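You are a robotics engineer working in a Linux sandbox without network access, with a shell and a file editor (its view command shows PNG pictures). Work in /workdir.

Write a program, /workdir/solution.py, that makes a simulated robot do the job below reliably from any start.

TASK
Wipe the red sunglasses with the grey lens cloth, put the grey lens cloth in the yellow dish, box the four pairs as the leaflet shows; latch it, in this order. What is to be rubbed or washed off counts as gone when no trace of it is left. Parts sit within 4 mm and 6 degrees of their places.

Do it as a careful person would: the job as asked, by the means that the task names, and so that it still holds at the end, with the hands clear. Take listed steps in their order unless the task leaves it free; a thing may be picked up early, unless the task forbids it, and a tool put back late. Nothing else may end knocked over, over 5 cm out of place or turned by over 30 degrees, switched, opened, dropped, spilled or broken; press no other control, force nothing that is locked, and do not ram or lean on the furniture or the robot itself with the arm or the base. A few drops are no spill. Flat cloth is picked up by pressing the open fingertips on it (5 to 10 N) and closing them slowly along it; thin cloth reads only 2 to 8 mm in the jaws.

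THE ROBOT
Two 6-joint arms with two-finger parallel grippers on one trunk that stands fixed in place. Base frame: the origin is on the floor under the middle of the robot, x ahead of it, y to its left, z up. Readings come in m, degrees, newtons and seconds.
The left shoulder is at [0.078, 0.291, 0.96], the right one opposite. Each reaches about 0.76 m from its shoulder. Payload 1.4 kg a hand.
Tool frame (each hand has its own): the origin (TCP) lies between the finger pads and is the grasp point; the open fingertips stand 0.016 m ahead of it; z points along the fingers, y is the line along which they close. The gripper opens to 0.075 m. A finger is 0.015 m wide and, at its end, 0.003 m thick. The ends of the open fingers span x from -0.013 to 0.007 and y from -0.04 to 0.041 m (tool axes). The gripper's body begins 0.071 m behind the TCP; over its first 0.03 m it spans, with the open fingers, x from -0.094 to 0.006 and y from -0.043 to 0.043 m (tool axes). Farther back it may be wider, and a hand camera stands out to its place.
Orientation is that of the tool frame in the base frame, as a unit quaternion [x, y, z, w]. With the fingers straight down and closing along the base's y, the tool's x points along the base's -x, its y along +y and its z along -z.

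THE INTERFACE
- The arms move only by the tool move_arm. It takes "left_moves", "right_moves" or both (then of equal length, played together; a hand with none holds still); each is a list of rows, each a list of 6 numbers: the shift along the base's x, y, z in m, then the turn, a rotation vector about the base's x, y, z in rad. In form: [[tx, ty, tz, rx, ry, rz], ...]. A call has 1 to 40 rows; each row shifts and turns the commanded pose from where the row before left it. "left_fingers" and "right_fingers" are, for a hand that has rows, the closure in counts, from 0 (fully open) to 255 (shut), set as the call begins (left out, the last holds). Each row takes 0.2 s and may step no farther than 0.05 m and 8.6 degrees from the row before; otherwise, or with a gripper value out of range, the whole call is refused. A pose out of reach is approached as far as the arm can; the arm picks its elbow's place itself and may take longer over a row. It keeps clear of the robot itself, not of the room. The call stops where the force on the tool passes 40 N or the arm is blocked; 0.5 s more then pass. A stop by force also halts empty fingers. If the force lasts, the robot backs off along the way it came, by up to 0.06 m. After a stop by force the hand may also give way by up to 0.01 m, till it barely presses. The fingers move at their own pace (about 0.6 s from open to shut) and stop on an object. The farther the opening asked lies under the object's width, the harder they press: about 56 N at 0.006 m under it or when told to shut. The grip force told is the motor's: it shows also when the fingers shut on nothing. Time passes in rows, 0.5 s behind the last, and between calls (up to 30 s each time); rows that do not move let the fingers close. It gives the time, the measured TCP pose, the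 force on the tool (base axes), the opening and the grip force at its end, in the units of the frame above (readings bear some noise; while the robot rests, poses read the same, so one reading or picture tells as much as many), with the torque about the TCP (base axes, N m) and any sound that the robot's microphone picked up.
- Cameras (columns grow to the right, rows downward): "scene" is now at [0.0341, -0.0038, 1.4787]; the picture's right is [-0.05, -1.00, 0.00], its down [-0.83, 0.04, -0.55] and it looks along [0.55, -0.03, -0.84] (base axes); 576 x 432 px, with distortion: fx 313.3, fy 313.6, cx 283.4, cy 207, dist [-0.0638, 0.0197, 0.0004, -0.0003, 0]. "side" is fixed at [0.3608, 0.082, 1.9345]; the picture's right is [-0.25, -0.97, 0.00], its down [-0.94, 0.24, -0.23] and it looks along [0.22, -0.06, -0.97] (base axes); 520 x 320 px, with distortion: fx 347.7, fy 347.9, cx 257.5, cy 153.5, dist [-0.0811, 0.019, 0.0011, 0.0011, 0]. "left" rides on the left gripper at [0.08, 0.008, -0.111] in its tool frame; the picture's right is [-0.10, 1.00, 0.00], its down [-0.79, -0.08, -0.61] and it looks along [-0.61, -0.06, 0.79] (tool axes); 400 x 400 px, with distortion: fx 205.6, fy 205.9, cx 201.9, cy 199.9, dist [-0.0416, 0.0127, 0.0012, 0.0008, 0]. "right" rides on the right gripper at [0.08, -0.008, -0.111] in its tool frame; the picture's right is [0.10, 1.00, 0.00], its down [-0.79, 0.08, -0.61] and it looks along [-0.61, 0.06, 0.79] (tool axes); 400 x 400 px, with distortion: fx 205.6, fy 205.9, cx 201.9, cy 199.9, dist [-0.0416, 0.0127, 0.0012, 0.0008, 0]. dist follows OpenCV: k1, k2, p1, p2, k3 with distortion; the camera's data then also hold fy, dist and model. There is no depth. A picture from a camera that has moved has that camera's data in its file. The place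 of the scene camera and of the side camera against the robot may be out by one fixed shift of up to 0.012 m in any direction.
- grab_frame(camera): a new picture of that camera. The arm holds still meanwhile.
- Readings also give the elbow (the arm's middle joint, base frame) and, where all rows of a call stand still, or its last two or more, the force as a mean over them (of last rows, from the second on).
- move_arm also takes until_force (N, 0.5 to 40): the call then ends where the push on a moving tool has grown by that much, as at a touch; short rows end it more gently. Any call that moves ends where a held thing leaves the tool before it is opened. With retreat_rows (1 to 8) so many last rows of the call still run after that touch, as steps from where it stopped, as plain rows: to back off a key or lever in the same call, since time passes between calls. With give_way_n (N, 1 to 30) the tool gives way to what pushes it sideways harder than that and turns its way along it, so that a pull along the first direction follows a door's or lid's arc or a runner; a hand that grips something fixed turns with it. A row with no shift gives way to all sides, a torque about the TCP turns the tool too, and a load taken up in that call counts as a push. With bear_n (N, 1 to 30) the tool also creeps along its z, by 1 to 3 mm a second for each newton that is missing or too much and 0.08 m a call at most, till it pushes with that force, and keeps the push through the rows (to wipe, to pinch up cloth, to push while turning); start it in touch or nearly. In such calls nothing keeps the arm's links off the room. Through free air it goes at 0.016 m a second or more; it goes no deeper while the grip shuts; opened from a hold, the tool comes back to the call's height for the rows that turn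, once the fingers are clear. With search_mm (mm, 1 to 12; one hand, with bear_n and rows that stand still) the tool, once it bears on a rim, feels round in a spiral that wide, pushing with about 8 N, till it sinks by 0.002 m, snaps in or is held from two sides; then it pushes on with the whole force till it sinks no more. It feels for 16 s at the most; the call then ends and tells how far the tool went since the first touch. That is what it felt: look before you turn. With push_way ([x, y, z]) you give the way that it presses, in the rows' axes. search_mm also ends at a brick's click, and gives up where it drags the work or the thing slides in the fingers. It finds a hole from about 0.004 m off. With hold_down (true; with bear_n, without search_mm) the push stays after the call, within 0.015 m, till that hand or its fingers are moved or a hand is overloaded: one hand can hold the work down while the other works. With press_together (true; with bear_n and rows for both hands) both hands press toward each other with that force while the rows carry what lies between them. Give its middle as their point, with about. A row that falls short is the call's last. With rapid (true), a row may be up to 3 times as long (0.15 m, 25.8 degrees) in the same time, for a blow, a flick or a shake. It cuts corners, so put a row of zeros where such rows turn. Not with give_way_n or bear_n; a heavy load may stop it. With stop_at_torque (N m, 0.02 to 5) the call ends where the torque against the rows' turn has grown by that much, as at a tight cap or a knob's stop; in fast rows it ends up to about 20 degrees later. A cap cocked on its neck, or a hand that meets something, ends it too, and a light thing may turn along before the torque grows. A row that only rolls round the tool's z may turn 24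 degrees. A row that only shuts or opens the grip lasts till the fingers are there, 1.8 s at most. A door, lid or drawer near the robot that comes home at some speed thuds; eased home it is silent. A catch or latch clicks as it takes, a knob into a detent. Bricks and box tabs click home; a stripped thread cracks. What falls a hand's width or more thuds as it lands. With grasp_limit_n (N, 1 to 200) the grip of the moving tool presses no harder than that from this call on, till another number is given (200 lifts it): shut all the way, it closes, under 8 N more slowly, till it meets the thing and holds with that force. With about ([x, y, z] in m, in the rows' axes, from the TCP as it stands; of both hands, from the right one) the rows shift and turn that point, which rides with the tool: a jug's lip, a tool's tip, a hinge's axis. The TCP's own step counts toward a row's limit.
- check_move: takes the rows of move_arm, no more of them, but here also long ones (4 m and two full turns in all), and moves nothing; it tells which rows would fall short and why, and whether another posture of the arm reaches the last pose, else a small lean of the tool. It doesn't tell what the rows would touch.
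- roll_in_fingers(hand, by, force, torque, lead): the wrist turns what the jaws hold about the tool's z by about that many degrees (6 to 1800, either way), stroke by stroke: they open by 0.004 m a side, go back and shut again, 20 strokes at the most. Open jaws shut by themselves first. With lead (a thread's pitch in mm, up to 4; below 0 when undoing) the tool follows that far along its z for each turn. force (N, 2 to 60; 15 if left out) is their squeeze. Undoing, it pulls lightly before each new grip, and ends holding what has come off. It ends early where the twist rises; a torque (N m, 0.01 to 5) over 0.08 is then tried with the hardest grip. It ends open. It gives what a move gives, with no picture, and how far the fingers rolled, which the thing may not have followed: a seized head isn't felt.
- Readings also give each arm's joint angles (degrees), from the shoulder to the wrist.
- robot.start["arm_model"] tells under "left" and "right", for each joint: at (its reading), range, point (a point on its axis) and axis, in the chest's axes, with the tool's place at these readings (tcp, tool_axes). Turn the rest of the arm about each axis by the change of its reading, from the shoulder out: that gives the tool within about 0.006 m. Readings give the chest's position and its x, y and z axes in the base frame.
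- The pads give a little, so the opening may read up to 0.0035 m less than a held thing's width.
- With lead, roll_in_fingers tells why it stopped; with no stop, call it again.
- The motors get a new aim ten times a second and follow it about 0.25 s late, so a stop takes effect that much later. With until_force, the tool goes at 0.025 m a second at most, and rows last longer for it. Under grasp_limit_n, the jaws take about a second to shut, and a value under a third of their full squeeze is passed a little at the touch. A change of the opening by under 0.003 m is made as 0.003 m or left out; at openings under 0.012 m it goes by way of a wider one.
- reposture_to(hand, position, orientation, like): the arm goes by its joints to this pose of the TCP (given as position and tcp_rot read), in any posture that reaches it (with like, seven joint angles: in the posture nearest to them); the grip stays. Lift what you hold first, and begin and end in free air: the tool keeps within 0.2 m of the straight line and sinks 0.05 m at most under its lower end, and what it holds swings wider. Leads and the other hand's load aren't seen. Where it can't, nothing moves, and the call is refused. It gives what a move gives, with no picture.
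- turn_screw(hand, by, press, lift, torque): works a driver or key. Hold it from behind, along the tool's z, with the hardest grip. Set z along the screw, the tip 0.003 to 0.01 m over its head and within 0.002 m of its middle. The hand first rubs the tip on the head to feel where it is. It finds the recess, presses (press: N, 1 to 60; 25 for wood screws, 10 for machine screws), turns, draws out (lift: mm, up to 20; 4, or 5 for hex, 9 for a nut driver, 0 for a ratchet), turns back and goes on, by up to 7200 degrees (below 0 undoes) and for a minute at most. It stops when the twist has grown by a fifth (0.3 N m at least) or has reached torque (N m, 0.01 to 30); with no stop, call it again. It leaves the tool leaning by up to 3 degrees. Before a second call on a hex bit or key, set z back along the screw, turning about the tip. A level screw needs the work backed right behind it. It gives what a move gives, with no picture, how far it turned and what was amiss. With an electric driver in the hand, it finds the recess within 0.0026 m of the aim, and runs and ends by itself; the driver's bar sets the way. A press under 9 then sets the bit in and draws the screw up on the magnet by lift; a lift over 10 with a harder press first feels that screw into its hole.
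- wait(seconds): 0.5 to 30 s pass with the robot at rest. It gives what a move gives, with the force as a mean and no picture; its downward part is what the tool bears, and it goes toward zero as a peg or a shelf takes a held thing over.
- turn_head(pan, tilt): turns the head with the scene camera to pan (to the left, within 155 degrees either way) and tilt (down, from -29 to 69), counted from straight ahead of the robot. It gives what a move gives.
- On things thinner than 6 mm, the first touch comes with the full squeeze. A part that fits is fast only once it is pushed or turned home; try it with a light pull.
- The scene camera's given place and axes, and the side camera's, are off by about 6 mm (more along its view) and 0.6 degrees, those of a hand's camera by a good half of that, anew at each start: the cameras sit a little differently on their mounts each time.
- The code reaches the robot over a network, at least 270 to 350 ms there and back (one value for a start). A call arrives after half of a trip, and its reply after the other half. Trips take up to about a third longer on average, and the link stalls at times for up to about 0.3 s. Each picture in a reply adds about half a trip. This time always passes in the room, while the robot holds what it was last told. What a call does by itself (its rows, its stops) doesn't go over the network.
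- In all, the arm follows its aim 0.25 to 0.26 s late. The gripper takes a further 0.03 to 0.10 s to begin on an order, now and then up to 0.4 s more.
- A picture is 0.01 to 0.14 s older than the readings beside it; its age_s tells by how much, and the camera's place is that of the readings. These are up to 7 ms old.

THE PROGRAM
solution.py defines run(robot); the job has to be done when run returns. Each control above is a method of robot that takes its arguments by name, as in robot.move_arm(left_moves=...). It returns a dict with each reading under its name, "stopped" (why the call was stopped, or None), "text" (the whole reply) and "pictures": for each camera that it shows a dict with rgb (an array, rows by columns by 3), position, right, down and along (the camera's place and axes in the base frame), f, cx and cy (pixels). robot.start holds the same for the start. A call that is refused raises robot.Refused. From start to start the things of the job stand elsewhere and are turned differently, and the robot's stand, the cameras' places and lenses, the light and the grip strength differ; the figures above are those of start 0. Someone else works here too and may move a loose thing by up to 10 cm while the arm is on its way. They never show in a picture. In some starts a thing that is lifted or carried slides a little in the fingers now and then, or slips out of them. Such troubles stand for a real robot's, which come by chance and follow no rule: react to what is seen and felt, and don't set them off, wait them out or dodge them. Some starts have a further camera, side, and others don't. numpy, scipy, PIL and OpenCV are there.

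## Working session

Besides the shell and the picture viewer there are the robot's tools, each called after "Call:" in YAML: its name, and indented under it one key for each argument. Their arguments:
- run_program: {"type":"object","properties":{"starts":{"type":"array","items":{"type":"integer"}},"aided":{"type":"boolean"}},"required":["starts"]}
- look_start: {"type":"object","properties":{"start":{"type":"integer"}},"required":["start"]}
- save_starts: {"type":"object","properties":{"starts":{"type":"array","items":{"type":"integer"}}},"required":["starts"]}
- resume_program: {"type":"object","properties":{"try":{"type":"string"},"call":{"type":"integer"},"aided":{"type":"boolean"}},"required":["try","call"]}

Start 0 reads:
clock: 0.0
left_position: [0.2905, 0.1679, 1.0072]
left_tcp_rot: [0.007, 1.0, 0.001, 0.006]
left_contact_force: [-0.2, 0.3, 0.4]
left_torque: [0.02, 0.0, 0.03]
left_grip_width: 0.0749
left_finger_force: 0.0
left_joint angles: [26.0, 6.9, 0.0, 91.0, 81.5, 90.4, 25.3]
left_elbow: [0.106, 0.2771, 1.2219]
right_position: [0.2681, -0.0687, 0.971]
right_tcp_rot: [-0.006, 1.0, -0.002, 0.012]
right_contact_force: [-0.5, 0.2, -0.4]
right_torque: [-0.02, -0.03, -0.03]
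right_grip_width: 0.0749
right_finger_force: 0.0
right_joint angles: [43.1, 14.6, 0.0, 89.9, 74.7, 91.1, 42.4]
right_elbow: [0.1231, -0.2409, 1.2149]
chest position: [0.0, -0.0001, 0.96]
chest axes: [[1.0, 0.0, 0.0], [0.0, 1.0, 0.0], [0.0, 0.0, 1.0]]
head pan, tilt: [-2.7, 56.6]
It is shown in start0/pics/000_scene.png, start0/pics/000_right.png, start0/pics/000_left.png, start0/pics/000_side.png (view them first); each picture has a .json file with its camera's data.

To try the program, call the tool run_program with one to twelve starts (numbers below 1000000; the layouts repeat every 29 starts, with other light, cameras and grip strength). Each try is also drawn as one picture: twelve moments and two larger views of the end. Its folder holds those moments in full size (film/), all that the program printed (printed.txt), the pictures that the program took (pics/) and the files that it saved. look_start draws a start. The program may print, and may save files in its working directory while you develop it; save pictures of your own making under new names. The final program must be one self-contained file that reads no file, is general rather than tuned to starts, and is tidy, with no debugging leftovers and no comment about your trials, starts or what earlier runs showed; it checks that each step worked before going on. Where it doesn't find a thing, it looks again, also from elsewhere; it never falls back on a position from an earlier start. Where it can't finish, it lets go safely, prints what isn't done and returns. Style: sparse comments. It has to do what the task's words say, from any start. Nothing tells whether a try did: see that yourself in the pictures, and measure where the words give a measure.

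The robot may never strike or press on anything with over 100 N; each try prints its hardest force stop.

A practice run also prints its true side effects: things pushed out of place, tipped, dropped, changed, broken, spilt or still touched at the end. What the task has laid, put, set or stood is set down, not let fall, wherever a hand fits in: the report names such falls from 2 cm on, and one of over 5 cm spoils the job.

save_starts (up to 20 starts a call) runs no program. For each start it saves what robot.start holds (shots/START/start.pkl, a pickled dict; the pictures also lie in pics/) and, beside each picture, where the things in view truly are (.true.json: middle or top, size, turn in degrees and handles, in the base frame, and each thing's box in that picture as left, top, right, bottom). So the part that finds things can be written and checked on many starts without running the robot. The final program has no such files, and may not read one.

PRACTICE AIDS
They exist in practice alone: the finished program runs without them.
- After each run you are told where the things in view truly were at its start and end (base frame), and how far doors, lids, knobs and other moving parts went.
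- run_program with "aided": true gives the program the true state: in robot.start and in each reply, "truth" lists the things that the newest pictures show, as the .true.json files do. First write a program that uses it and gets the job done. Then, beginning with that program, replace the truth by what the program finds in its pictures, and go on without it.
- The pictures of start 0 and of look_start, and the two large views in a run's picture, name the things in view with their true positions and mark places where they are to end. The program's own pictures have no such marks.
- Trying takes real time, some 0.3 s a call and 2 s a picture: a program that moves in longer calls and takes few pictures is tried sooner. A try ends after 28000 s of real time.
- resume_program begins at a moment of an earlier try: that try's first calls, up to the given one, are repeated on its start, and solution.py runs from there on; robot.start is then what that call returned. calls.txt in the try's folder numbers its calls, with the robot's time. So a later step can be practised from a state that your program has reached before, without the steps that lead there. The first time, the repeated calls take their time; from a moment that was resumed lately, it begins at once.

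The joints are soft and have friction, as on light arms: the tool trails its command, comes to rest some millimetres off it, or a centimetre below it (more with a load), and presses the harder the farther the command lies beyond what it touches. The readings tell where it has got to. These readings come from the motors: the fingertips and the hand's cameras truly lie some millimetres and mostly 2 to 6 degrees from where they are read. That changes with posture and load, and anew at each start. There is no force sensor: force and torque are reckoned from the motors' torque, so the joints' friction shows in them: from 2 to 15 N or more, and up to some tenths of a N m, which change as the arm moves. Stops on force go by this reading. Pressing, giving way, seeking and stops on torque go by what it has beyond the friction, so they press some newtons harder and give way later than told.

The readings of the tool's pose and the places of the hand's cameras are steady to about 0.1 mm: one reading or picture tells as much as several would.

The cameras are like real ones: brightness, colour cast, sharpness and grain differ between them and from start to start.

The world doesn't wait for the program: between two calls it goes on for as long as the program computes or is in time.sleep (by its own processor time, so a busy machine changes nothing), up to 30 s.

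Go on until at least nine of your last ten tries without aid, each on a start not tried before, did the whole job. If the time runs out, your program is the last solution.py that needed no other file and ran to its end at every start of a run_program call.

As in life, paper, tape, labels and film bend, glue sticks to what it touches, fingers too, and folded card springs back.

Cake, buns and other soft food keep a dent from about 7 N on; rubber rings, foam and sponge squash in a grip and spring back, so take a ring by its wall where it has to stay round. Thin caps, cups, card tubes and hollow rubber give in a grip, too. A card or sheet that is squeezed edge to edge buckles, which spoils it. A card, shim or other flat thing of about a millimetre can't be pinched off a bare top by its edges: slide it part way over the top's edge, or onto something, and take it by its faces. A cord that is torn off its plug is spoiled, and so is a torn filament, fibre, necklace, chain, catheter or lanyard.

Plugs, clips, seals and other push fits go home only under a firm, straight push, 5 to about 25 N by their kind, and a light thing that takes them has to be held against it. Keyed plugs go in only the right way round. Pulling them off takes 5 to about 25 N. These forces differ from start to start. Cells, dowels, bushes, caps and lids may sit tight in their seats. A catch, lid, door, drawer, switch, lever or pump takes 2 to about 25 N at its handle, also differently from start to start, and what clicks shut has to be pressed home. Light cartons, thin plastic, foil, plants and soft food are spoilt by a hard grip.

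```bash
cd /workdir; ls -laR . | head -60; cat start0/pics/*.json | head -200; nproc; free -g; python3 -c "import cv2, scipy, numpy; print(cv2.__version__, scipy.__version__, numpy.__version__)"; pip list 2>/dev/null | head -60
```

```text
.:
total 16
drwxr-xr-x  4 agent agent 4096 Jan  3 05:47 .
drwxr-xr-x 22 root  root  4096 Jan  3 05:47 ..
drwxr-xr-x  2 agent agent 4096 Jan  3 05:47 pics
drwxr-xr-x  3 agent agent 4096 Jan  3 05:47 start0

./pics:
total 8
drwxr-xr-x 2 agent agent 4096 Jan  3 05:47 .
drwxr-xr-x 4 agent agent 4096 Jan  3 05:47 ..

./start0:
total 12
drwxr-xr-x 3 agent agent 4096 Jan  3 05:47 .
drwxr-xr-x 4 agent agent 4096 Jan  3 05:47 ..
drwxr-xr-x 2 agent agent 4096 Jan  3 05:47 pics

./start0/pics:
total 1156
drwxr-xr-x 2 agent agent   4096 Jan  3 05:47 .
drwxr-xr-x 3 agent agent   4096 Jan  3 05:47 ..
-rw-r--r-- 1 agent agent    275 Jan  1  1970 000_left.json
-rw-r--r-- 1 agent agent 253524 Jan  1  1970 000_left.png
-rw-r--r-- 1 agent agent    275 Jan  1  1970 000_right.json
-rw-r--r-- 1 agent agent 238403 Jan  1  1970 000_right.png
-rw-r--r-- 1 agent agent    279 Jan  1  1970 000_scene.json
-rw-r--r-- 1 agent agent 381863 Jan  1  1970 000_scene.png
-rw-r--r-- 1 agent agent    274 Jan  1  1970 000_side.json
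-rw-r--r-- 1 agent agent 278196 Jan  1  1970 000_side.png
{"position": [0.2086, 0.1769, 1.1181], "right": [0.1115, 0.9938, 0.002], "down": [0.7789, -0.0886, 0.621], "along": [0.6172, -0.0677, -0.7838], "f": 205.6, "cx": 201.9, "cy": 199.9, "fy": 205.9, "dist": [-0.0416, 0.0127, 0.0012, 0.0008, 0], "model": "radial", "age_s": 0.019}{"position": [0.186, -0.0784, 1.0804], "right": [-0.109, 0.994, -0.0068], "down": [0.7713, 0.0888, 0.6303], "along": [0.6271, 0.0635, -0.7763], "f": 205.6, "cx": 201.9, "cy": 199.9, "fy": 205.9, "dist": [-0.0416, 0.0127, 0.0012, 0.0008, 0], "model": "radial", "age_s": 0.022}{"position": [0.0341, -0.0038, 1.4787], "right": [-0.0477, -0.9989, 0.0], "down": [-0.8341, 0.0398, -0.5501], "along": [0.5495, -0.0262, -0.8351], "f": 313.3, "cx": 283.4, "cy": 207.0, "fy": 313.6, "dist": [-0.0638, 0.0197, 0.0004, -0.0003, 0], "model": "radial", "age_s": 0.018}{"position": [0.3608, 0.082, 1.9345], "right": [-0.2457, -0.9694, 0.0], "down": [-0.9443, 0.2393, -0.2259], "along": [0.219, -0.0555, -0.9741], "f": 347.7, "cx": 257.5, "cy": 153.5, "fy": 347.9, "dist": [-0.0811, 0.019, 0.0011, 0.0011, 0], "model": "radial", "age_s": 0.022}2
               total        used        free      shared  buff/cache   available
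Mem:               3           0           3           0           0           3
Swap:              0           0           0
4.12.0 1.16.1 2.3.5
```

View /workdir/start0/pics/000_scene.png

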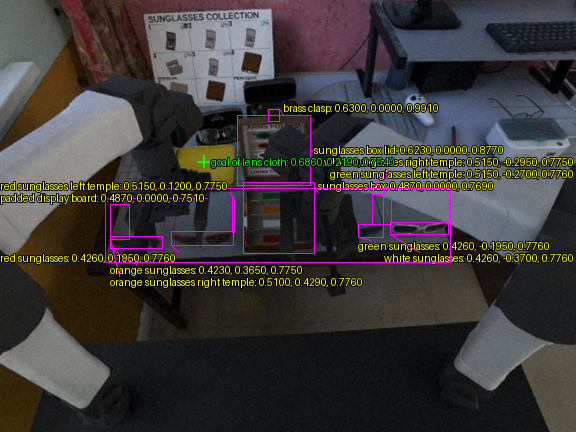

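View /workdir/start0/pics/000_right.png

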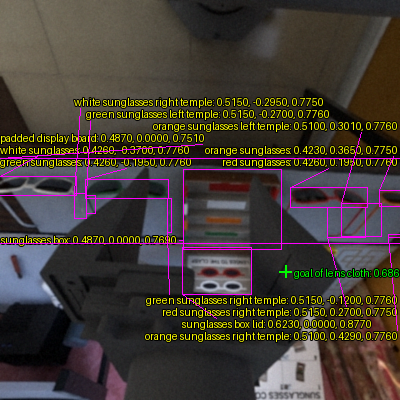

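View /workdir/start0/pics/000_left.png

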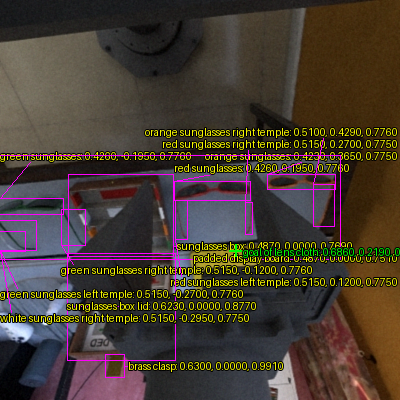

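View /workdir/start0/pics/000_side.png

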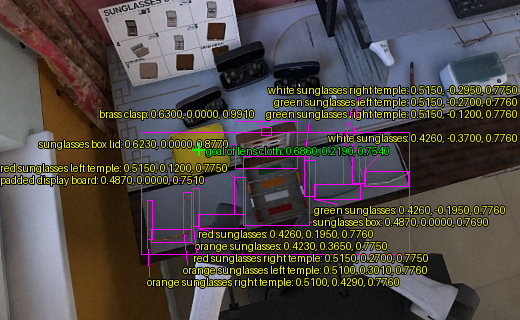

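Call:
save_starts:
  starts: [0,1,2,3,4,5,6,7,8,9,10,11,12,13,14,15,16,17,18,19]

```text
shots/0: start.pkl, pics/000_scene.true.json, pics/000_right.true.json, pics/000_left.true.json, pics/000_side.true.json
shots/1: start.pkl, pics/000_scene.true.json, pics/000_right.true.json, pics/000_left.true.json, pics/000_side.true.json
shots/2: start.pkl, pics/000_scene.true.json, pics/000_right.true.json, pics/000_left.true.json, pics/000_side.true.json
shots/3: start.pkl, pics/000_scene.true.json, pics/000_right.true.json, pics/000_left.true.json, pics/000_side.true.json
shots/4: start.pkl, pics/000_scene.true.json, pics/000_right.true.json, pics/000_left.true.json, pics/000_side.true.json
shots/5: start.pkl, pics/000_scene.true.json, pics/000_right.true.json, pics/000_left.true.json, pics/000_side.true.json
shots/6: start.pkl, pics/000_scene.true.json, pics/000_right.true.json, pics/000_left.true.json, pics/000_side.true.json
shots/7: start.pkl, pics/000_scene.true.json, pics/000_right.true.json, pics/000_left.true.json, pics/000_side.true.json
shots/8: start.pkl, pics/000_scene.true.json, pics/000_right.true.json, pics/000_left.true.json, pics/000_side.true.json
shots/9: start.pkl, pics/000_scene.true.json, pics/000_right.true.json, pics/000_left.true.json, pics/000_side.true.json
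shots/10: start.pkl, pics/000_scene.true.json, pics/000_right.true.json, pics/000_left.true.json, pics/000_side.true.json
shots/11: start.pkl, pics/000_scene.true.json, pics/000_right.true.json, pics/000_left.true.json, pics/000_side.true.json
shots/12: start.pkl, pics/000_scene.true.json, pics/000_right.true.json, pics/000_left.true.json, pics/000_side.true.json
shots/13: start.pkl, pics/000_scene.true.json, pics/000_right.true.json, pics/000_left.true.json, pics/000_side.true.json
shots/14: start.pkl, pics/000_scene.true.json, pics/000_right.true.json, pics/000_left.true.json, pics/000_side.true.json
shots/15: start.pkl, pics/000_scene.true.json, pics/000_right.true.json, pics/000_left.true.json, pics/000_side.true.json
shots/16: start.pkl, pics/000_scene.true.json, pics/000_right.true.json, pics/000_left.true.json, pics/000_side.true.json
shots/17: start.pkl, pics/000_scene.true.json, pics/000_right.true.json, pics/000_left.true.json, pics/000_side.true.json
shots/18: start.pkl, pics/000_scene.true.json, pics/000_right.true.json, pics/000_left.true.json, pics/000_side.true.json
shots/19: start.pkl, pics/000_scene.true.json, pics/000_right.true.json, pics/000_left.true.json, pics/000_side.true.json
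```

```bash
cd /workdir; ls shots/0 shots/0/pics; python3 -m json.tool shots/0/pics/000_side.true.json | tr -d ' \n' | sed 's/{"name/\n{"name/g'; echo; python3 -c "
import pickle
d=pickle.load(open('shots/0/start.pkl','rb'))
for k,v in d.items():
    if k!='pictures': print(k, v)
print(d['pictures'].keys())
"
```

```text
shots/0:
pics
start.pkl

shots/0/pics:
000_left.json
000_left.png
000_left.true.json
000_right.json
000_right.png
000_right.true.json
000_scene.json
000_scene.png
000_scene.true.json
000_side.json
000_side.png
000_side.true.json
{"time_s":0.0,"things":[
{"name":"redsunglasses","centre":[0.426,0.195,0.776],"size":[0.159,0.019,0.046],"yaw":-90.0,"tilt":0,"foot_top_z":[0.753,0.799],"box":[198,214,245,228]},
{"name":"dish","top":[0.686,0.219,0.754],"size":[0.184,0.154],"yaw":-90.0},
{"name":"greensunglasses","centre":[0.426,-0.195,0.776],"size":[0.159,0.019,0.044],"yaw":-90.0,"tilt":0,"foot_top_z":[0.753,0.798],"box":[314,184,360,199]},
{"name":"orangesunglasses","centre":[0.423,0.365,0.775],"size":[0.137,0.014,0.044],"yaw":-90.0,"tilt":0,"foot_top_z":[0.753,0.797],"box":[151,229,191,242]},
{"name":"whitesunglasses","centre":[0.426,-0.37,0.776],"size":[0.159,0.019,0.046],"yaw":-90.0,"tilt":0,"foot_top_z":[0.753,0.799],"box":[364,171,408,186]},
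{"name":"sunglassesbox","centre":[0.487,0.0,0.769],"size":[0.176,0.193,0.031],"yaw":-90.0,"tilt":0,"foot_top_z":[0.753,0.784],"box":[243,156,309,225]},
{"name":"paddeddisplayboard","centre":[0.487,0.0,0.751],"size":[0.9,0.208,0.005],"yaw":-90.0,"tilt":0,"foot_top_z":[0.748,0.753],"box":[141,132,409,254]},
{"name":"greensunglassesrighttemple","centre":[0.515,-0.12,0.776],"handles":[[0.521,-0.119,0.782]],"moves":"turns","axis":[0.0,0.0,-1.0],"pivot":[0.433,-0.118,0.784],"now":0.0,"shut_open":[88.0,0.0],"box":[304,160,315,196]},
{"name":"redsunglasseslefttemple","centre":[0.515,0.12,0.775],"handles":[[0.521,0.119,0.781]],"moves":"turns","axis":[0.0,0.0,1.0],"pivot":[0.433,0.119,0.784],"now":0.0,"shut_open":[84.0,0.0],"box":[234,177,245,214]},
{"name":"redsunglassesrighttemple","centre":[0.515,0.27,0.775],"handles":[[0.521,0.271,0.781]],"moves":"turns","axis":[0.0,0.0,-1.0],"pivot":[0.433,0.271,0.784],"now":0.0,"shut_open":[88.0,0.0],"box":[193,188,199,226]},
{"name":"orangesunglasseslefttemple","centre":[0.51,0.301,0.776],"handles":[[0.516,0.301,0.782]],"moves":"turns","axis":[0.0,0.0,1.0],"pivot":[0.428,0.3,0.784],"now":0.0,"shut_open":[84.0,0.0],"box":[183,192,191,229]},
{"name":"brassclasp","centre":[0.63,0.0,0.991],"handles":[[0.635,0.0,1.002]],"moves":"turns","axis":[0.0,1.0,0.0],"pivot":[0.627,0.0,0.976],"now":90.0,"shut_open":[0.0,90.0],"box":[261,127,271,135]},
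{"name":"sunglassesboxlid","centre":[0.623,0.0,0.877],"handles":[[0.632,-0.04,0.973]],"moves":"turns","axis":[0.0,1.0,0.0],"pivot":[0.585,0.0,0.785],"now":100.0,"shut_open":[0.0,100.0],"box":[235,121,297,168]},
{"name":"greensunglasseslefttemple","centre":[0.515,-0.27,0.776],"handles":[[0.521,-0.271,0.782]],"moves":"turns","axis":[0.0,0.0,1.0],"pivot":[0.433,-0.272,0.784],"now":0.0,"shut_open":[84.0,0.0],"box":[343,150,359,184]},
{"name":"whitesunglassesrighttemple","centre":[0.515,-0.295,0.775],"handles":[[0.521,-0.294,0.781]],"moves":"turns","axis":[0.0,0.0,-1.0],"pivot":[0.433,-0.294,0.784],"now":0.0,"shut_open":[88.0,0.0],"box":[352,148,365,183]},
{"name":"orangesunglassesrighttemple","centre":[0.51,0.429,0.776],"handles":[[0.516,0.429,0.782]],"moves":"turns","axis":[0.0,0.0,-1.0],"pivot":[0.428,0.43,0.784],"now":0.0,"shut_open":[88.0,0.0],"box":[147,200,152,239]}]}
stopped None
text clock: 0.0
left_position: [0.2905, 0.1679, 1.0072]
left_tcp_rot: [0.007, 1.0, 0.001, 0.006]
left_contact_force: [-0.2, 0.3, 0.4]
left_torque: [0.02, 0.0, 0.03]
left_grip_width: 0.0749
left_finger_force: 0.0
left_joint angles: [26.0, 6.9, 0.0, 91.0, 81.5, 90.4, 25.3]
left_elbow: [0.106, 0.2771, 1.2219]
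right_position: [0.2681, -0.0687, 0.971]
right_tcp_rot: [-0.006, 1.0, -0.002, 0.012]
right_contact_force: [-0.5, 0.2, -0.4]
right_torque: [-0.02, -0.03, -0.03]
right_grip_width: 0.0749
right_finger_force: 0.0
right_joint angles: [43.1, 14.6, 0.0, 89.9, 74.7, 91.1, 42.4]
right_elbow: [0.1231, -0.2409, 1.2149]
chest position: [0.0, -0.0001, 0.96]
chest axes: [[1.0, 0.0, 0.0], [0.0, 1.0, 0.0], [0.0, 0.0, 1.0]]
head pan, tilt: [-2.7, 56.6]
clock 0.0
left_position [0.2905, 0.1679, 1.0072]
left_tcp_rot [0.007, 1.0, 0.001, 0.006]
left_contact_force [-0.2, 0.3, 0.4]
left_torque [0.02, 0.0, 0.03]
left_grip_width 0.0749
left_finger_force 0.0
left_joint angles [26.0, 6.9, 0.0, 91.0, 81.5, 90.4, 25.3]
left_elbow [0.106, 0.2771, 1.2219]
right_position [0.2681, -0.0687, 0.971]
right_tcp_rot [-0.006, 1.0, -0.002, 0.012]
right_contact_force [-0.5, 0.2, -0.4]
right_torque [-0.02, -0.03, -0.03]
right_grip_width 0.0749
right_finger_force 0.0
right_joint angles [43.1, 14.6, 0.0, 89.9, 74.7, 91.1, 42.4]
right_elbow [0.1231, -0.2409, 1.2149]
chest position [0.0, -0.0001, 0.96]
chest axes [[1.0, 0.0, 0.0], [0.0, 1.0, 0.0], [0.0, 0.0, 1.0]]
head pan, tilt [-2.7, 56.6]
arm_model {'left': {'at': [26.02, 6.87, 0.0, 91.02, 81.55, 90.36, 25.27], 'range': [[-148.0, 173.0], [-88.0, 118.0], [0.0, 0.0], [2.0, 175.0], [-88.0, 88.0], [2.0, 178.0], [-118.0, 118.0]], 'point': [[0.06, 0.3, -0.0409], [0.078, 0.2912, 0.0], [0.078, 0.2912, 0.0], [0.1063, 0.2774, 0.2621], [0.3318, 0.1673, 0.2879], [0.368, 0.1497, 0.2143], [0.3329, 0.167, 0.1786]], 'axis': [[0.0, 0.0, -1.0], [0.4386, 0.8987, 0.0], [0.0, 0.0, 0.0], [0.4386, 0.8987, 0.0], [0.4386, 0.8987, 0.0], [0.8986, -0.4386, 0.0098], [-0.0116, -0.0014, 0.9999]], 'slides': [False, False, False, False, False, False, False], 'tcp': [0.2904, 0.1678, 0.0471], 'tool_axes':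 [[-0.9998, 0.0131, -0.0116], [0.0131, 0.9999, 0.0016], [0.0116, 0.0014, -0.9999]]}, 'right': {'at': [43.14, 14.62, 0.0, 89.86, 74.65, 91.1, 42.4], 'range': [[-148.0, 173.0], [-88.0, 118.0], [0.0, 0.0], [2.0, 175.0], [-88.0, 88.0], [2.0, 178.0], [-118.0, 118.0]], 'point': [[0.06, -0.3, -0.0409], [0.0746, -0.2863, 0.0], [0.0746, -0.2863, 0.0], [0.1232, -0.2408, 0.2555], [0.3073, -0.0683, 0.2523], [0.3369, -0.0405, 0.1789], [0.3089, -0.0677, 0.143]], 'axis': [[0.0, 0.0, 1.0], [-0.6837, 0.7297, 0.0], [0.0, 0.0, 0.0], [-0.6837, 0.7297, 0.0], [-0.6837, 0.7297, 0.0], [-0.7297, -0.6836, -0.0152], [0.0242, -0.0037, -0.9997]], 'slides': [False, False, False, False, False, False, False], 'tcp': [0.2681, -0.0687, 0.011], 'tool_axes': [[-0.9996, -0.0127, -0.0242], [-0.0126, 0.9999, -0.004], [0.0242, -0.0037, -0.9997]]}}
dict_keys(['scene', 'right', 'left', 'side'])
```

Call:
save_starts:
  starts: [20,21,22,23,24,25,26,27,28,29,30,31,32,33,34,35,36,37,38,39]

```text
shots/20: start.pkl, pics/000_scene.true.json, pics/000_right.true.json, pics/000_left.true.json, pics/000_side.true.json
shots/21: start.pkl, pics/000_scene.true.json, pics/000_right.true.json, pics/000_left.true.json, pics/000_side.true.json
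shots/22: start.pkl, pics/000_scene.true.json, pics/000_right.true.json, pics/000_left.true.json, pics/000_side.true.json
shots/23: start.pkl, pics/000_scene.true.json, pics/000_right.true.json, pics/000_left.true.json, pics/000_side.true.json
shots/24: start.pkl, pics/000_scene.true.json, pics/000_right.true.json, pics/000_left.true.json, pics/000_side.true.json
shots/25: start.pkl, pics/000_scene.true.json, pics/000_right.true.json, pics/000_left.true.json, pics/000_side.true.json
shots/26: start.pkl, pics/000_scene.true.json, pics/000_right.true.json, pics/000_left.true.json, pics/000_side.true.json
shots/27: start.pkl, pics/000_scene.true.json, pics/000_right.true.json, pics/000_left.true.json, pics/000_side.true.json
shots/28: start.pkl, pics/000_scene.true.json, pics/000_right.true.json, pics/000_left.true.json, pics/000_side.true.json
shots/29: start.pkl, pics/000_scene.true.json, pics/000_right.true.json, pics/000_left.true.json, pics/000_side.true.json
shots/30: start.pkl, pics/000_scene.true.json, pics/000_right.true.json, pics/000_left.true.json, pics/000_side.true.json
shots/31: start.pkl, pics/000_scene.true.json, pics/000_right.true.json, pics/000_left.true.json, pics/000_side.true.json
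shots/32: start.pkl, pics/000_scene.true.json, pics/000_right.true.json, pics/000_left.true.json, pics/000_side.true.json
shots/33: start.pkl, pics/000_scene.true.json, pics/000_right.true.json, pics/000_left.true.json, pics/000_side.true.json
shots/34: start.pkl, pics/000_scene.true.json, pics/000_right.true.json, pics/000_left.true.json, pics/000_side.true.json
shots/35: start.pkl, pics/000_scene.true.json, pics/000_right.true.json, pics/000_left.true.json, pics/000_side.true.json
shots/36: start.pkl, pics/000_scene.true.json, pics/000_right.true.json, pics/000_left.true.json, pics/000_side.true.json
shots/37: start.pkl, pics/000_scene.true.json, pics/000_right.true.json, pics/000_left.true.json, pics/000_side.true.json
shots/38: start.pkl, pics/000_scene.true.json, pics/000_right.true.json, pics/000_left.true.json, pics/000_side.true.json
shots/39: start.pkl, pics/000_scene.true.json, pics/000_right.true.json, pics/000_left.true.json, pics/000_side.true.json
```

```bash
cd /workdir; mkdir -p v tools; cat > tools/up.py <<'E'
import sys,cv2,numpy as np
# up.py out scale gamma [crop x0,y0,x1,y1] cols files...
def load(f,scale=2,gamma=1.0,crop=None):
    im=cv2.imread(f)
    if crop: im=im[crop[1]:crop[3],crop[0]:crop[2]]
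    im=cv2.resize(im,None,fx=scale,fy=scale,interpolation=cv2.INTER_CUBIC)
    return (255*(im/255.)**gamma).astype(np.uint8)
def grid(ims,cols,labels=None):
    h=max(i.shape[0] for i in ims); w=max(i.shape[1] for i in ims)
    rows=(len(ims)+cols-1)//cols
    out=np.zeros((h*rows,w*cols,3),np.uint8)
    for k,i in enumerate(ims):
        r,c=divmod(k,cols); out[r*h:r*h+i.shape[0],c*w:c*w+i.shape[1]]=i
        if labels: cv2.putText(out,str(labels[k]),(c*w+3,r*h+14),0,0.5,(0,255,255),1)
    return out
if __name__=='__main__':
    out,scale,gamma,crop,cols=sys.argv[1:6]
    crop=None if crop=='-' else [int(x) for x in crop.split(',')]
    fs=sys.argv[6:]
    cv2.imwrite(out,grid([load(f,float(scale),float(gamma),crop) for f in fs],int(cols),[ '/'.join(x for x in f.split('/') if x not in('pics','shots','tries'))[-28:] for f in fs]))
E
python3 tools/up.py v/a.png 2.5 0.7 - 1 shots/0/pics/000_scene.png
python3 tools/up.py v/b.png 4 0.7 100,60,450,280 1 shots/0/pics/000_side.png
python3 tools/up.py v/c.png 2 0.7 - 2 shots/0/pics/000_right.png shots/0/pics/000_left.png
cat > tools/truths.py <<'E'
import json,glob,sys
def truth(s):
    T={}
    for f in sorted(glob.glob(f'/workdir/shots/{s}/pics/*.true.json')):
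        for t in json.load(open(f))['things']:
            T[t['name']]=t
    return T
if __name__=='__main__':
  for s in sys.argv[1:]:
    T=truth(s)
    print('---',s, 'side' if glob.glob(f'/workdir/shots/{s}/pics/000_side.png') else 'NOSIDE')
    for n in sorted(T):
        t=T[n]
        if 'temple' in n: print('   ',n,t['now'],end=';')
    print()
    for n in sorted(T):
        t=T[n]
        if 'temple' in n: continue
        print('  ',n,{k:v for k,v in t.items() if k not in('name','box','tilt','moves','shut_open')})
E
python3 tools/truths.py 0 1 2 3 4
```

```text
--- 0 side
    green sunglasses left temple 0.0;    green sunglasses right temple 0.0;    orange sunglasses left temple 0.0;    orange sunglasses right temple 0.0;    red sunglasses left temple 0.0;    red sunglasses right temple 0.0;    white sunglasses right temple 0.0;
   brass clasp {'centre': [0.63, 0.0, 0.991], 'handles': [[0.635, 0.0, 1.002]], 'axis': [0.0, 1.0, 0.0], 'pivot': [0.627, 0.0, 0.976], 'now': 90.0}
   dish {'top': [0.686, 0.219, 0.754], 'size': [0.184, 0.154], 'yaw': -90.0}
   green sunglasses {'centre': [0.426, -0.195, 0.776], 'size': [0.159, 0.019, 0.044], 'yaw': -90.0, 'foot_top_z': [0.753, 0.798]}
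   orange sunglasses {'centre': [0.423, 0.365, 0.775], 'size': [0.137, 0.014, 0.044], 'yaw': -90.0, 'foot_top_z': [0.753, 0.797]}
   padded display board {'centre': [0.487, 0.0, 0.751], 'size': [0.9, 0.208, 0.005], 'yaw': -90.0, 'foot_top_z': [0.748, 0.753]}
   red sunglasses {'centre': [0.426, 0.195, 0.776], 'size': [0.159, 0.019, 0.046], 'yaw': -90.0, 'foot_top_z': [0.753, 0.799]}
   sunglasses box {'centre': [0.487, 0.0, 0.769], 'size': [0.176, 0.193, 0.031], 'yaw': -90.0, 'foot_top_z': [0.753, 0.784]}
   sunglasses box lid {'centre': [0.623, 0.0, 0.877], 'handles': [[0.632, -0.04, 0.973]], 'axis': [0.0, 1.0, 0.0], 'pivot': [0.585, 0.0, 0.785], 'now': 100.0}
   white sunglasses {'centre': [0.426, -0.37, 0.776], 'size': [0.159, 0.019, 0.046], 'yaw': -90.0, 'foot_top_z': [0.753, 0.799]}
--- 1 side
    green sunglasses left temple 0.0;    orange sunglasses left temple 0.0;    orange sunglasses right temple 0.0;    red sunglasses left temple 0.0;    red sunglasses right temple 0.0;    white sunglasses left temple 0.0;    white sunglasses right temple 0.0;
   brass clasp {'centre': [0.63, 0.0, 0.991], 'handles': [[0.635, 0.0, 1.002]], 'axis': [0.0, 1.0, 0.0], 'pivot': [0.627, 0.0, 0.976], 'now': 90.0}
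   dish {'top': [0.686, 0.219, 0.754], 'size': [0.184, 0.154], 'yaw': -90.0}
   green sunglasses {'centre': [0.426, -0.195, 0.776], 'size': [0.159, 0.019, 0.044], 'yaw': -90.0, 'foot_top_z': [0.753, 0.798]}
   orange sunglasses {'centre': [0.423, 0.365, 0.775], 'size': [0.137, 0.014, 0.044], 'yaw': -90.0, 'foot_top_z': [0.753, 0.797]}
   padded display board {'centre': [0.487, 0.0, 0.751], 'size': [0.9, 0.208, 0.005], 'yaw': -90.0, 'foot_top_z': [0.748, 0.753]}
   red sunglasses {'centre': [0.426, 0.195, 0.776], 'size': [0.159, 0.019, 0.046], 'yaw': -90.0, 'foot_top_z': [0.753, 0.799]}
   sunglasses box {'centre': [0.487, 0.0, 0.769], 'size': [0.176, 0.193, 0.031], 'yaw': -90.0, 'foot_top_z': [0.753, 0.784]}
   sunglasses box lid {'centre': [0.623, 0.0, 0.877], 'handles': [[0.632, -0.04, 0.973]], 'axis': [0.0, 1.0, 0.0], 'pivot': [0.585, 0.0, 0.785], 'now': 100.0}
   white sunglasses {'centre': [0.426, -0.37, 0.776], 'size': [0.159, 0.019, 0.046], 'yaw': -90.0, 'foot_top_z': [0.753, 0.799]}
--- 2 side
    green sunglasses left temple 0.0;    orange sunglasses left temple 0.0;    orange sunglasses right temple 0.0;    red sunglasses left temple 0.0;    red sunglasses right temple 0.0;    white sunglasses left temple 0.0;    white sunglasses right temple 0.0;
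   brass clasp {'centre': [0.63, 0.0, 0.991], 'handles': [[0.635, 0.0, 1.002]], 'axis': [0.0, 1.0, 0.0], 'pivot': [0.627, 0.0, 0.976], 'now': 90.0}
   dish {'top': [0.686, 0.219, 0.754], 'size': [0.184, 0.154], 'yaw': -90.0}
   green sunglasses {'centre': [0.426, -0.195, 0.776], 'size': [0.159, 0.019, 0.044], 'yaw': -90.0, 'foot_top_z': [0.753, 0.798]}
   orange sunglasses {'centre': [0.423, 0.365, 0.775], 'size': [0.137, 0.014, 0.044], 'yaw': -90.0, 'foot_top_z': [0.753, 0.797]}
   padded display board {'centre': [0.487, 0.0, 0.751], 'size': [0.9, 0.208, 0.005], 'yaw': -90.0, 'foot_top_z': [0.748, 0.753]}
   red sunglasses {'centre': [0.426, 0.195, 0.776], 'size': [0.159, 0.019, 0.046], 'yaw': -90.0, 'foot_top_z': [0.753, 0.799]}
   sunglasses box {'centre': [0.487, 0.0, 0.769], 'size': [0.176, 0.193, 0.031], 'yaw': -90.0, 'foot_top_z': [0.753, 0.784]}
   sunglasses box lid {'centre': [0.623, 0.0, 0.877], 'handles': [[0.632, -0.04, 0.973]], 'axis': [0.0, 1.0, 0.0], 'pivot': [0.585, 0.0, 0.785], 'now': 100.0}
   white sunglasses {'centre': [0.426, -0.37, 0.776], 'size': [0.159, 0.019, 0.046], 'yaw': -90.0, 'foot_top_z': [0.753, 0.799]}
--- 3 side
    green sunglasses left temple 0.0;    green sunglasses right temple 0.0;    orange sunglasses left temple 0.0;    orange sunglasses right temple 0.0;    red sunglasses left temple 0.0;    red sunglasses right temple 0.0;    white sunglasses right temple 0.0;
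   brass clasp {'centre': [0.63, -0.05, 0.991], 'handles': [[0.635, -0.05, 1.002]], 'axis': [0.0, 1.0, 0.0], 'pivot': [0.627, -0.05, 0.976], 'now': 90.0}
   dish {'top': [0.686, 0.169, 0.754], 'size': [0.184, 0.154], 'yaw': -90.0}
   green sunglasses {'centre': [0.426, -0.245, 0.776], 'size': [0.159, 0.019, 0.044], 'yaw': -90.0, 'foot_top_z': [0.753, 0.798]}
   orange sunglasses {'centre': [0.423, 0.315, 0.775], 'size': [0.137, 0.014, 0.044], 'yaw': -90.0, 'foot_top_z': [0.753, 0.797]}
   padded display board {'centre': [0.487, -0.05, 0.751], 'size': [0.9, 0.208, 0.005], 'yaw': -90.0, 'foot_top_z': [0.748, 0.753]}
   red sunglasses {'centre': [0.426, 0.145, 0.776], 'size': [0.159, 0.019, 0.046], 'yaw': -90.0, 'foot_top_z': [0.753, 0.799]}
   sunglasses box {'centre': [0.487, -0.05, 0.769], 'size': [0.176, 0.193, 0.031], 'yaw': -90.0, 'foot_top_z': [0.753, 0.784]}
   sunglasses box lid {'centre': [0.623, -0.05, 0.877], 'handles': [[0.632, -0.09, 0.973]], 'axis': [0.0, 1.0, 0.0], 'pivot': [0.584, -0.05, 0.785], 'now': 100.0}
   white sunglasses {'centre': [0.426, -0.42, 0.776], 'size': [0.159, 0.019, 0.046], 'yaw': -90.0, 'foot_top_z': [0.753, 0.799]}
--- 4 side
    green sunglasses left temple 0.0;    orange sunglasses left temple 0.0;    orange sunglasses right temple 0.0;    red sunglasses left temple 0.0;    red sunglasses right temple 0.0;    white sunglasses left temple 0.0;    white sunglasses right temple 0.0;
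   brass clasp {'centre': [0.63, 0.0, 0.991], 'handles': [[0.635, 0.0, 1.002]], 'axis': [0.0, 1.0, 0.0], 'pivot': [0.627, 0.0, 0.976], 'now': 90.0}
   dish {'top': [0.686, 0.219, 0.754], 'size': [0.184, 0.154], 'yaw': -90.0}
   green sunglasses {'centre': [0.426, -0.195, 0.776], 'size': [0.159, 0.019, 0.044], 'yaw': -90.0, 'foot_top_z': [0.753, 0.798]}
   orange sunglasses {'centre': [0.423, 0.365, 0.775], 'size': [0.137, 0.014, 0.044], 'yaw': -90.0, 'foot_top_z': [0.753, 0.797]}
   padded display board {'centre': [0.487, 0.0, 0.751], 'size': [0.9, 0.208, 0.005], 'yaw': -90.0, 'foot_top_z': [0.748, 0.753]}
   red sunglasses {'centre': [0.426, 0.195, 0.776], 'size': [0.159, 0.019, 0.046], 'yaw': -90.0, 'foot_top_z': [0.753, 0.799]}
   sunglasses box {'centre': [0.487, 0.0, 0.769], 'size': [0.176, 0.193, 0.031], 'yaw': -90.0, 'foot_top_z': [0.753, 0.784]}
   sunglasses box lid {'centre': [0.623, 0.0, 0.877], 'handles': [[0.632, -0.04, 0.973]], 'axis': [0.0, 1.0, 0.0], 'pivot': [0.585, 0.0, 0.785], 'now': 100.0}
   white sunglasses {'centre': [0.426, -0.37, 0.776], 'size': [0.159, 0.019, 0.046], 'yaw': -90.0, 'foot_top_z': [0.753, 0.799]}
```

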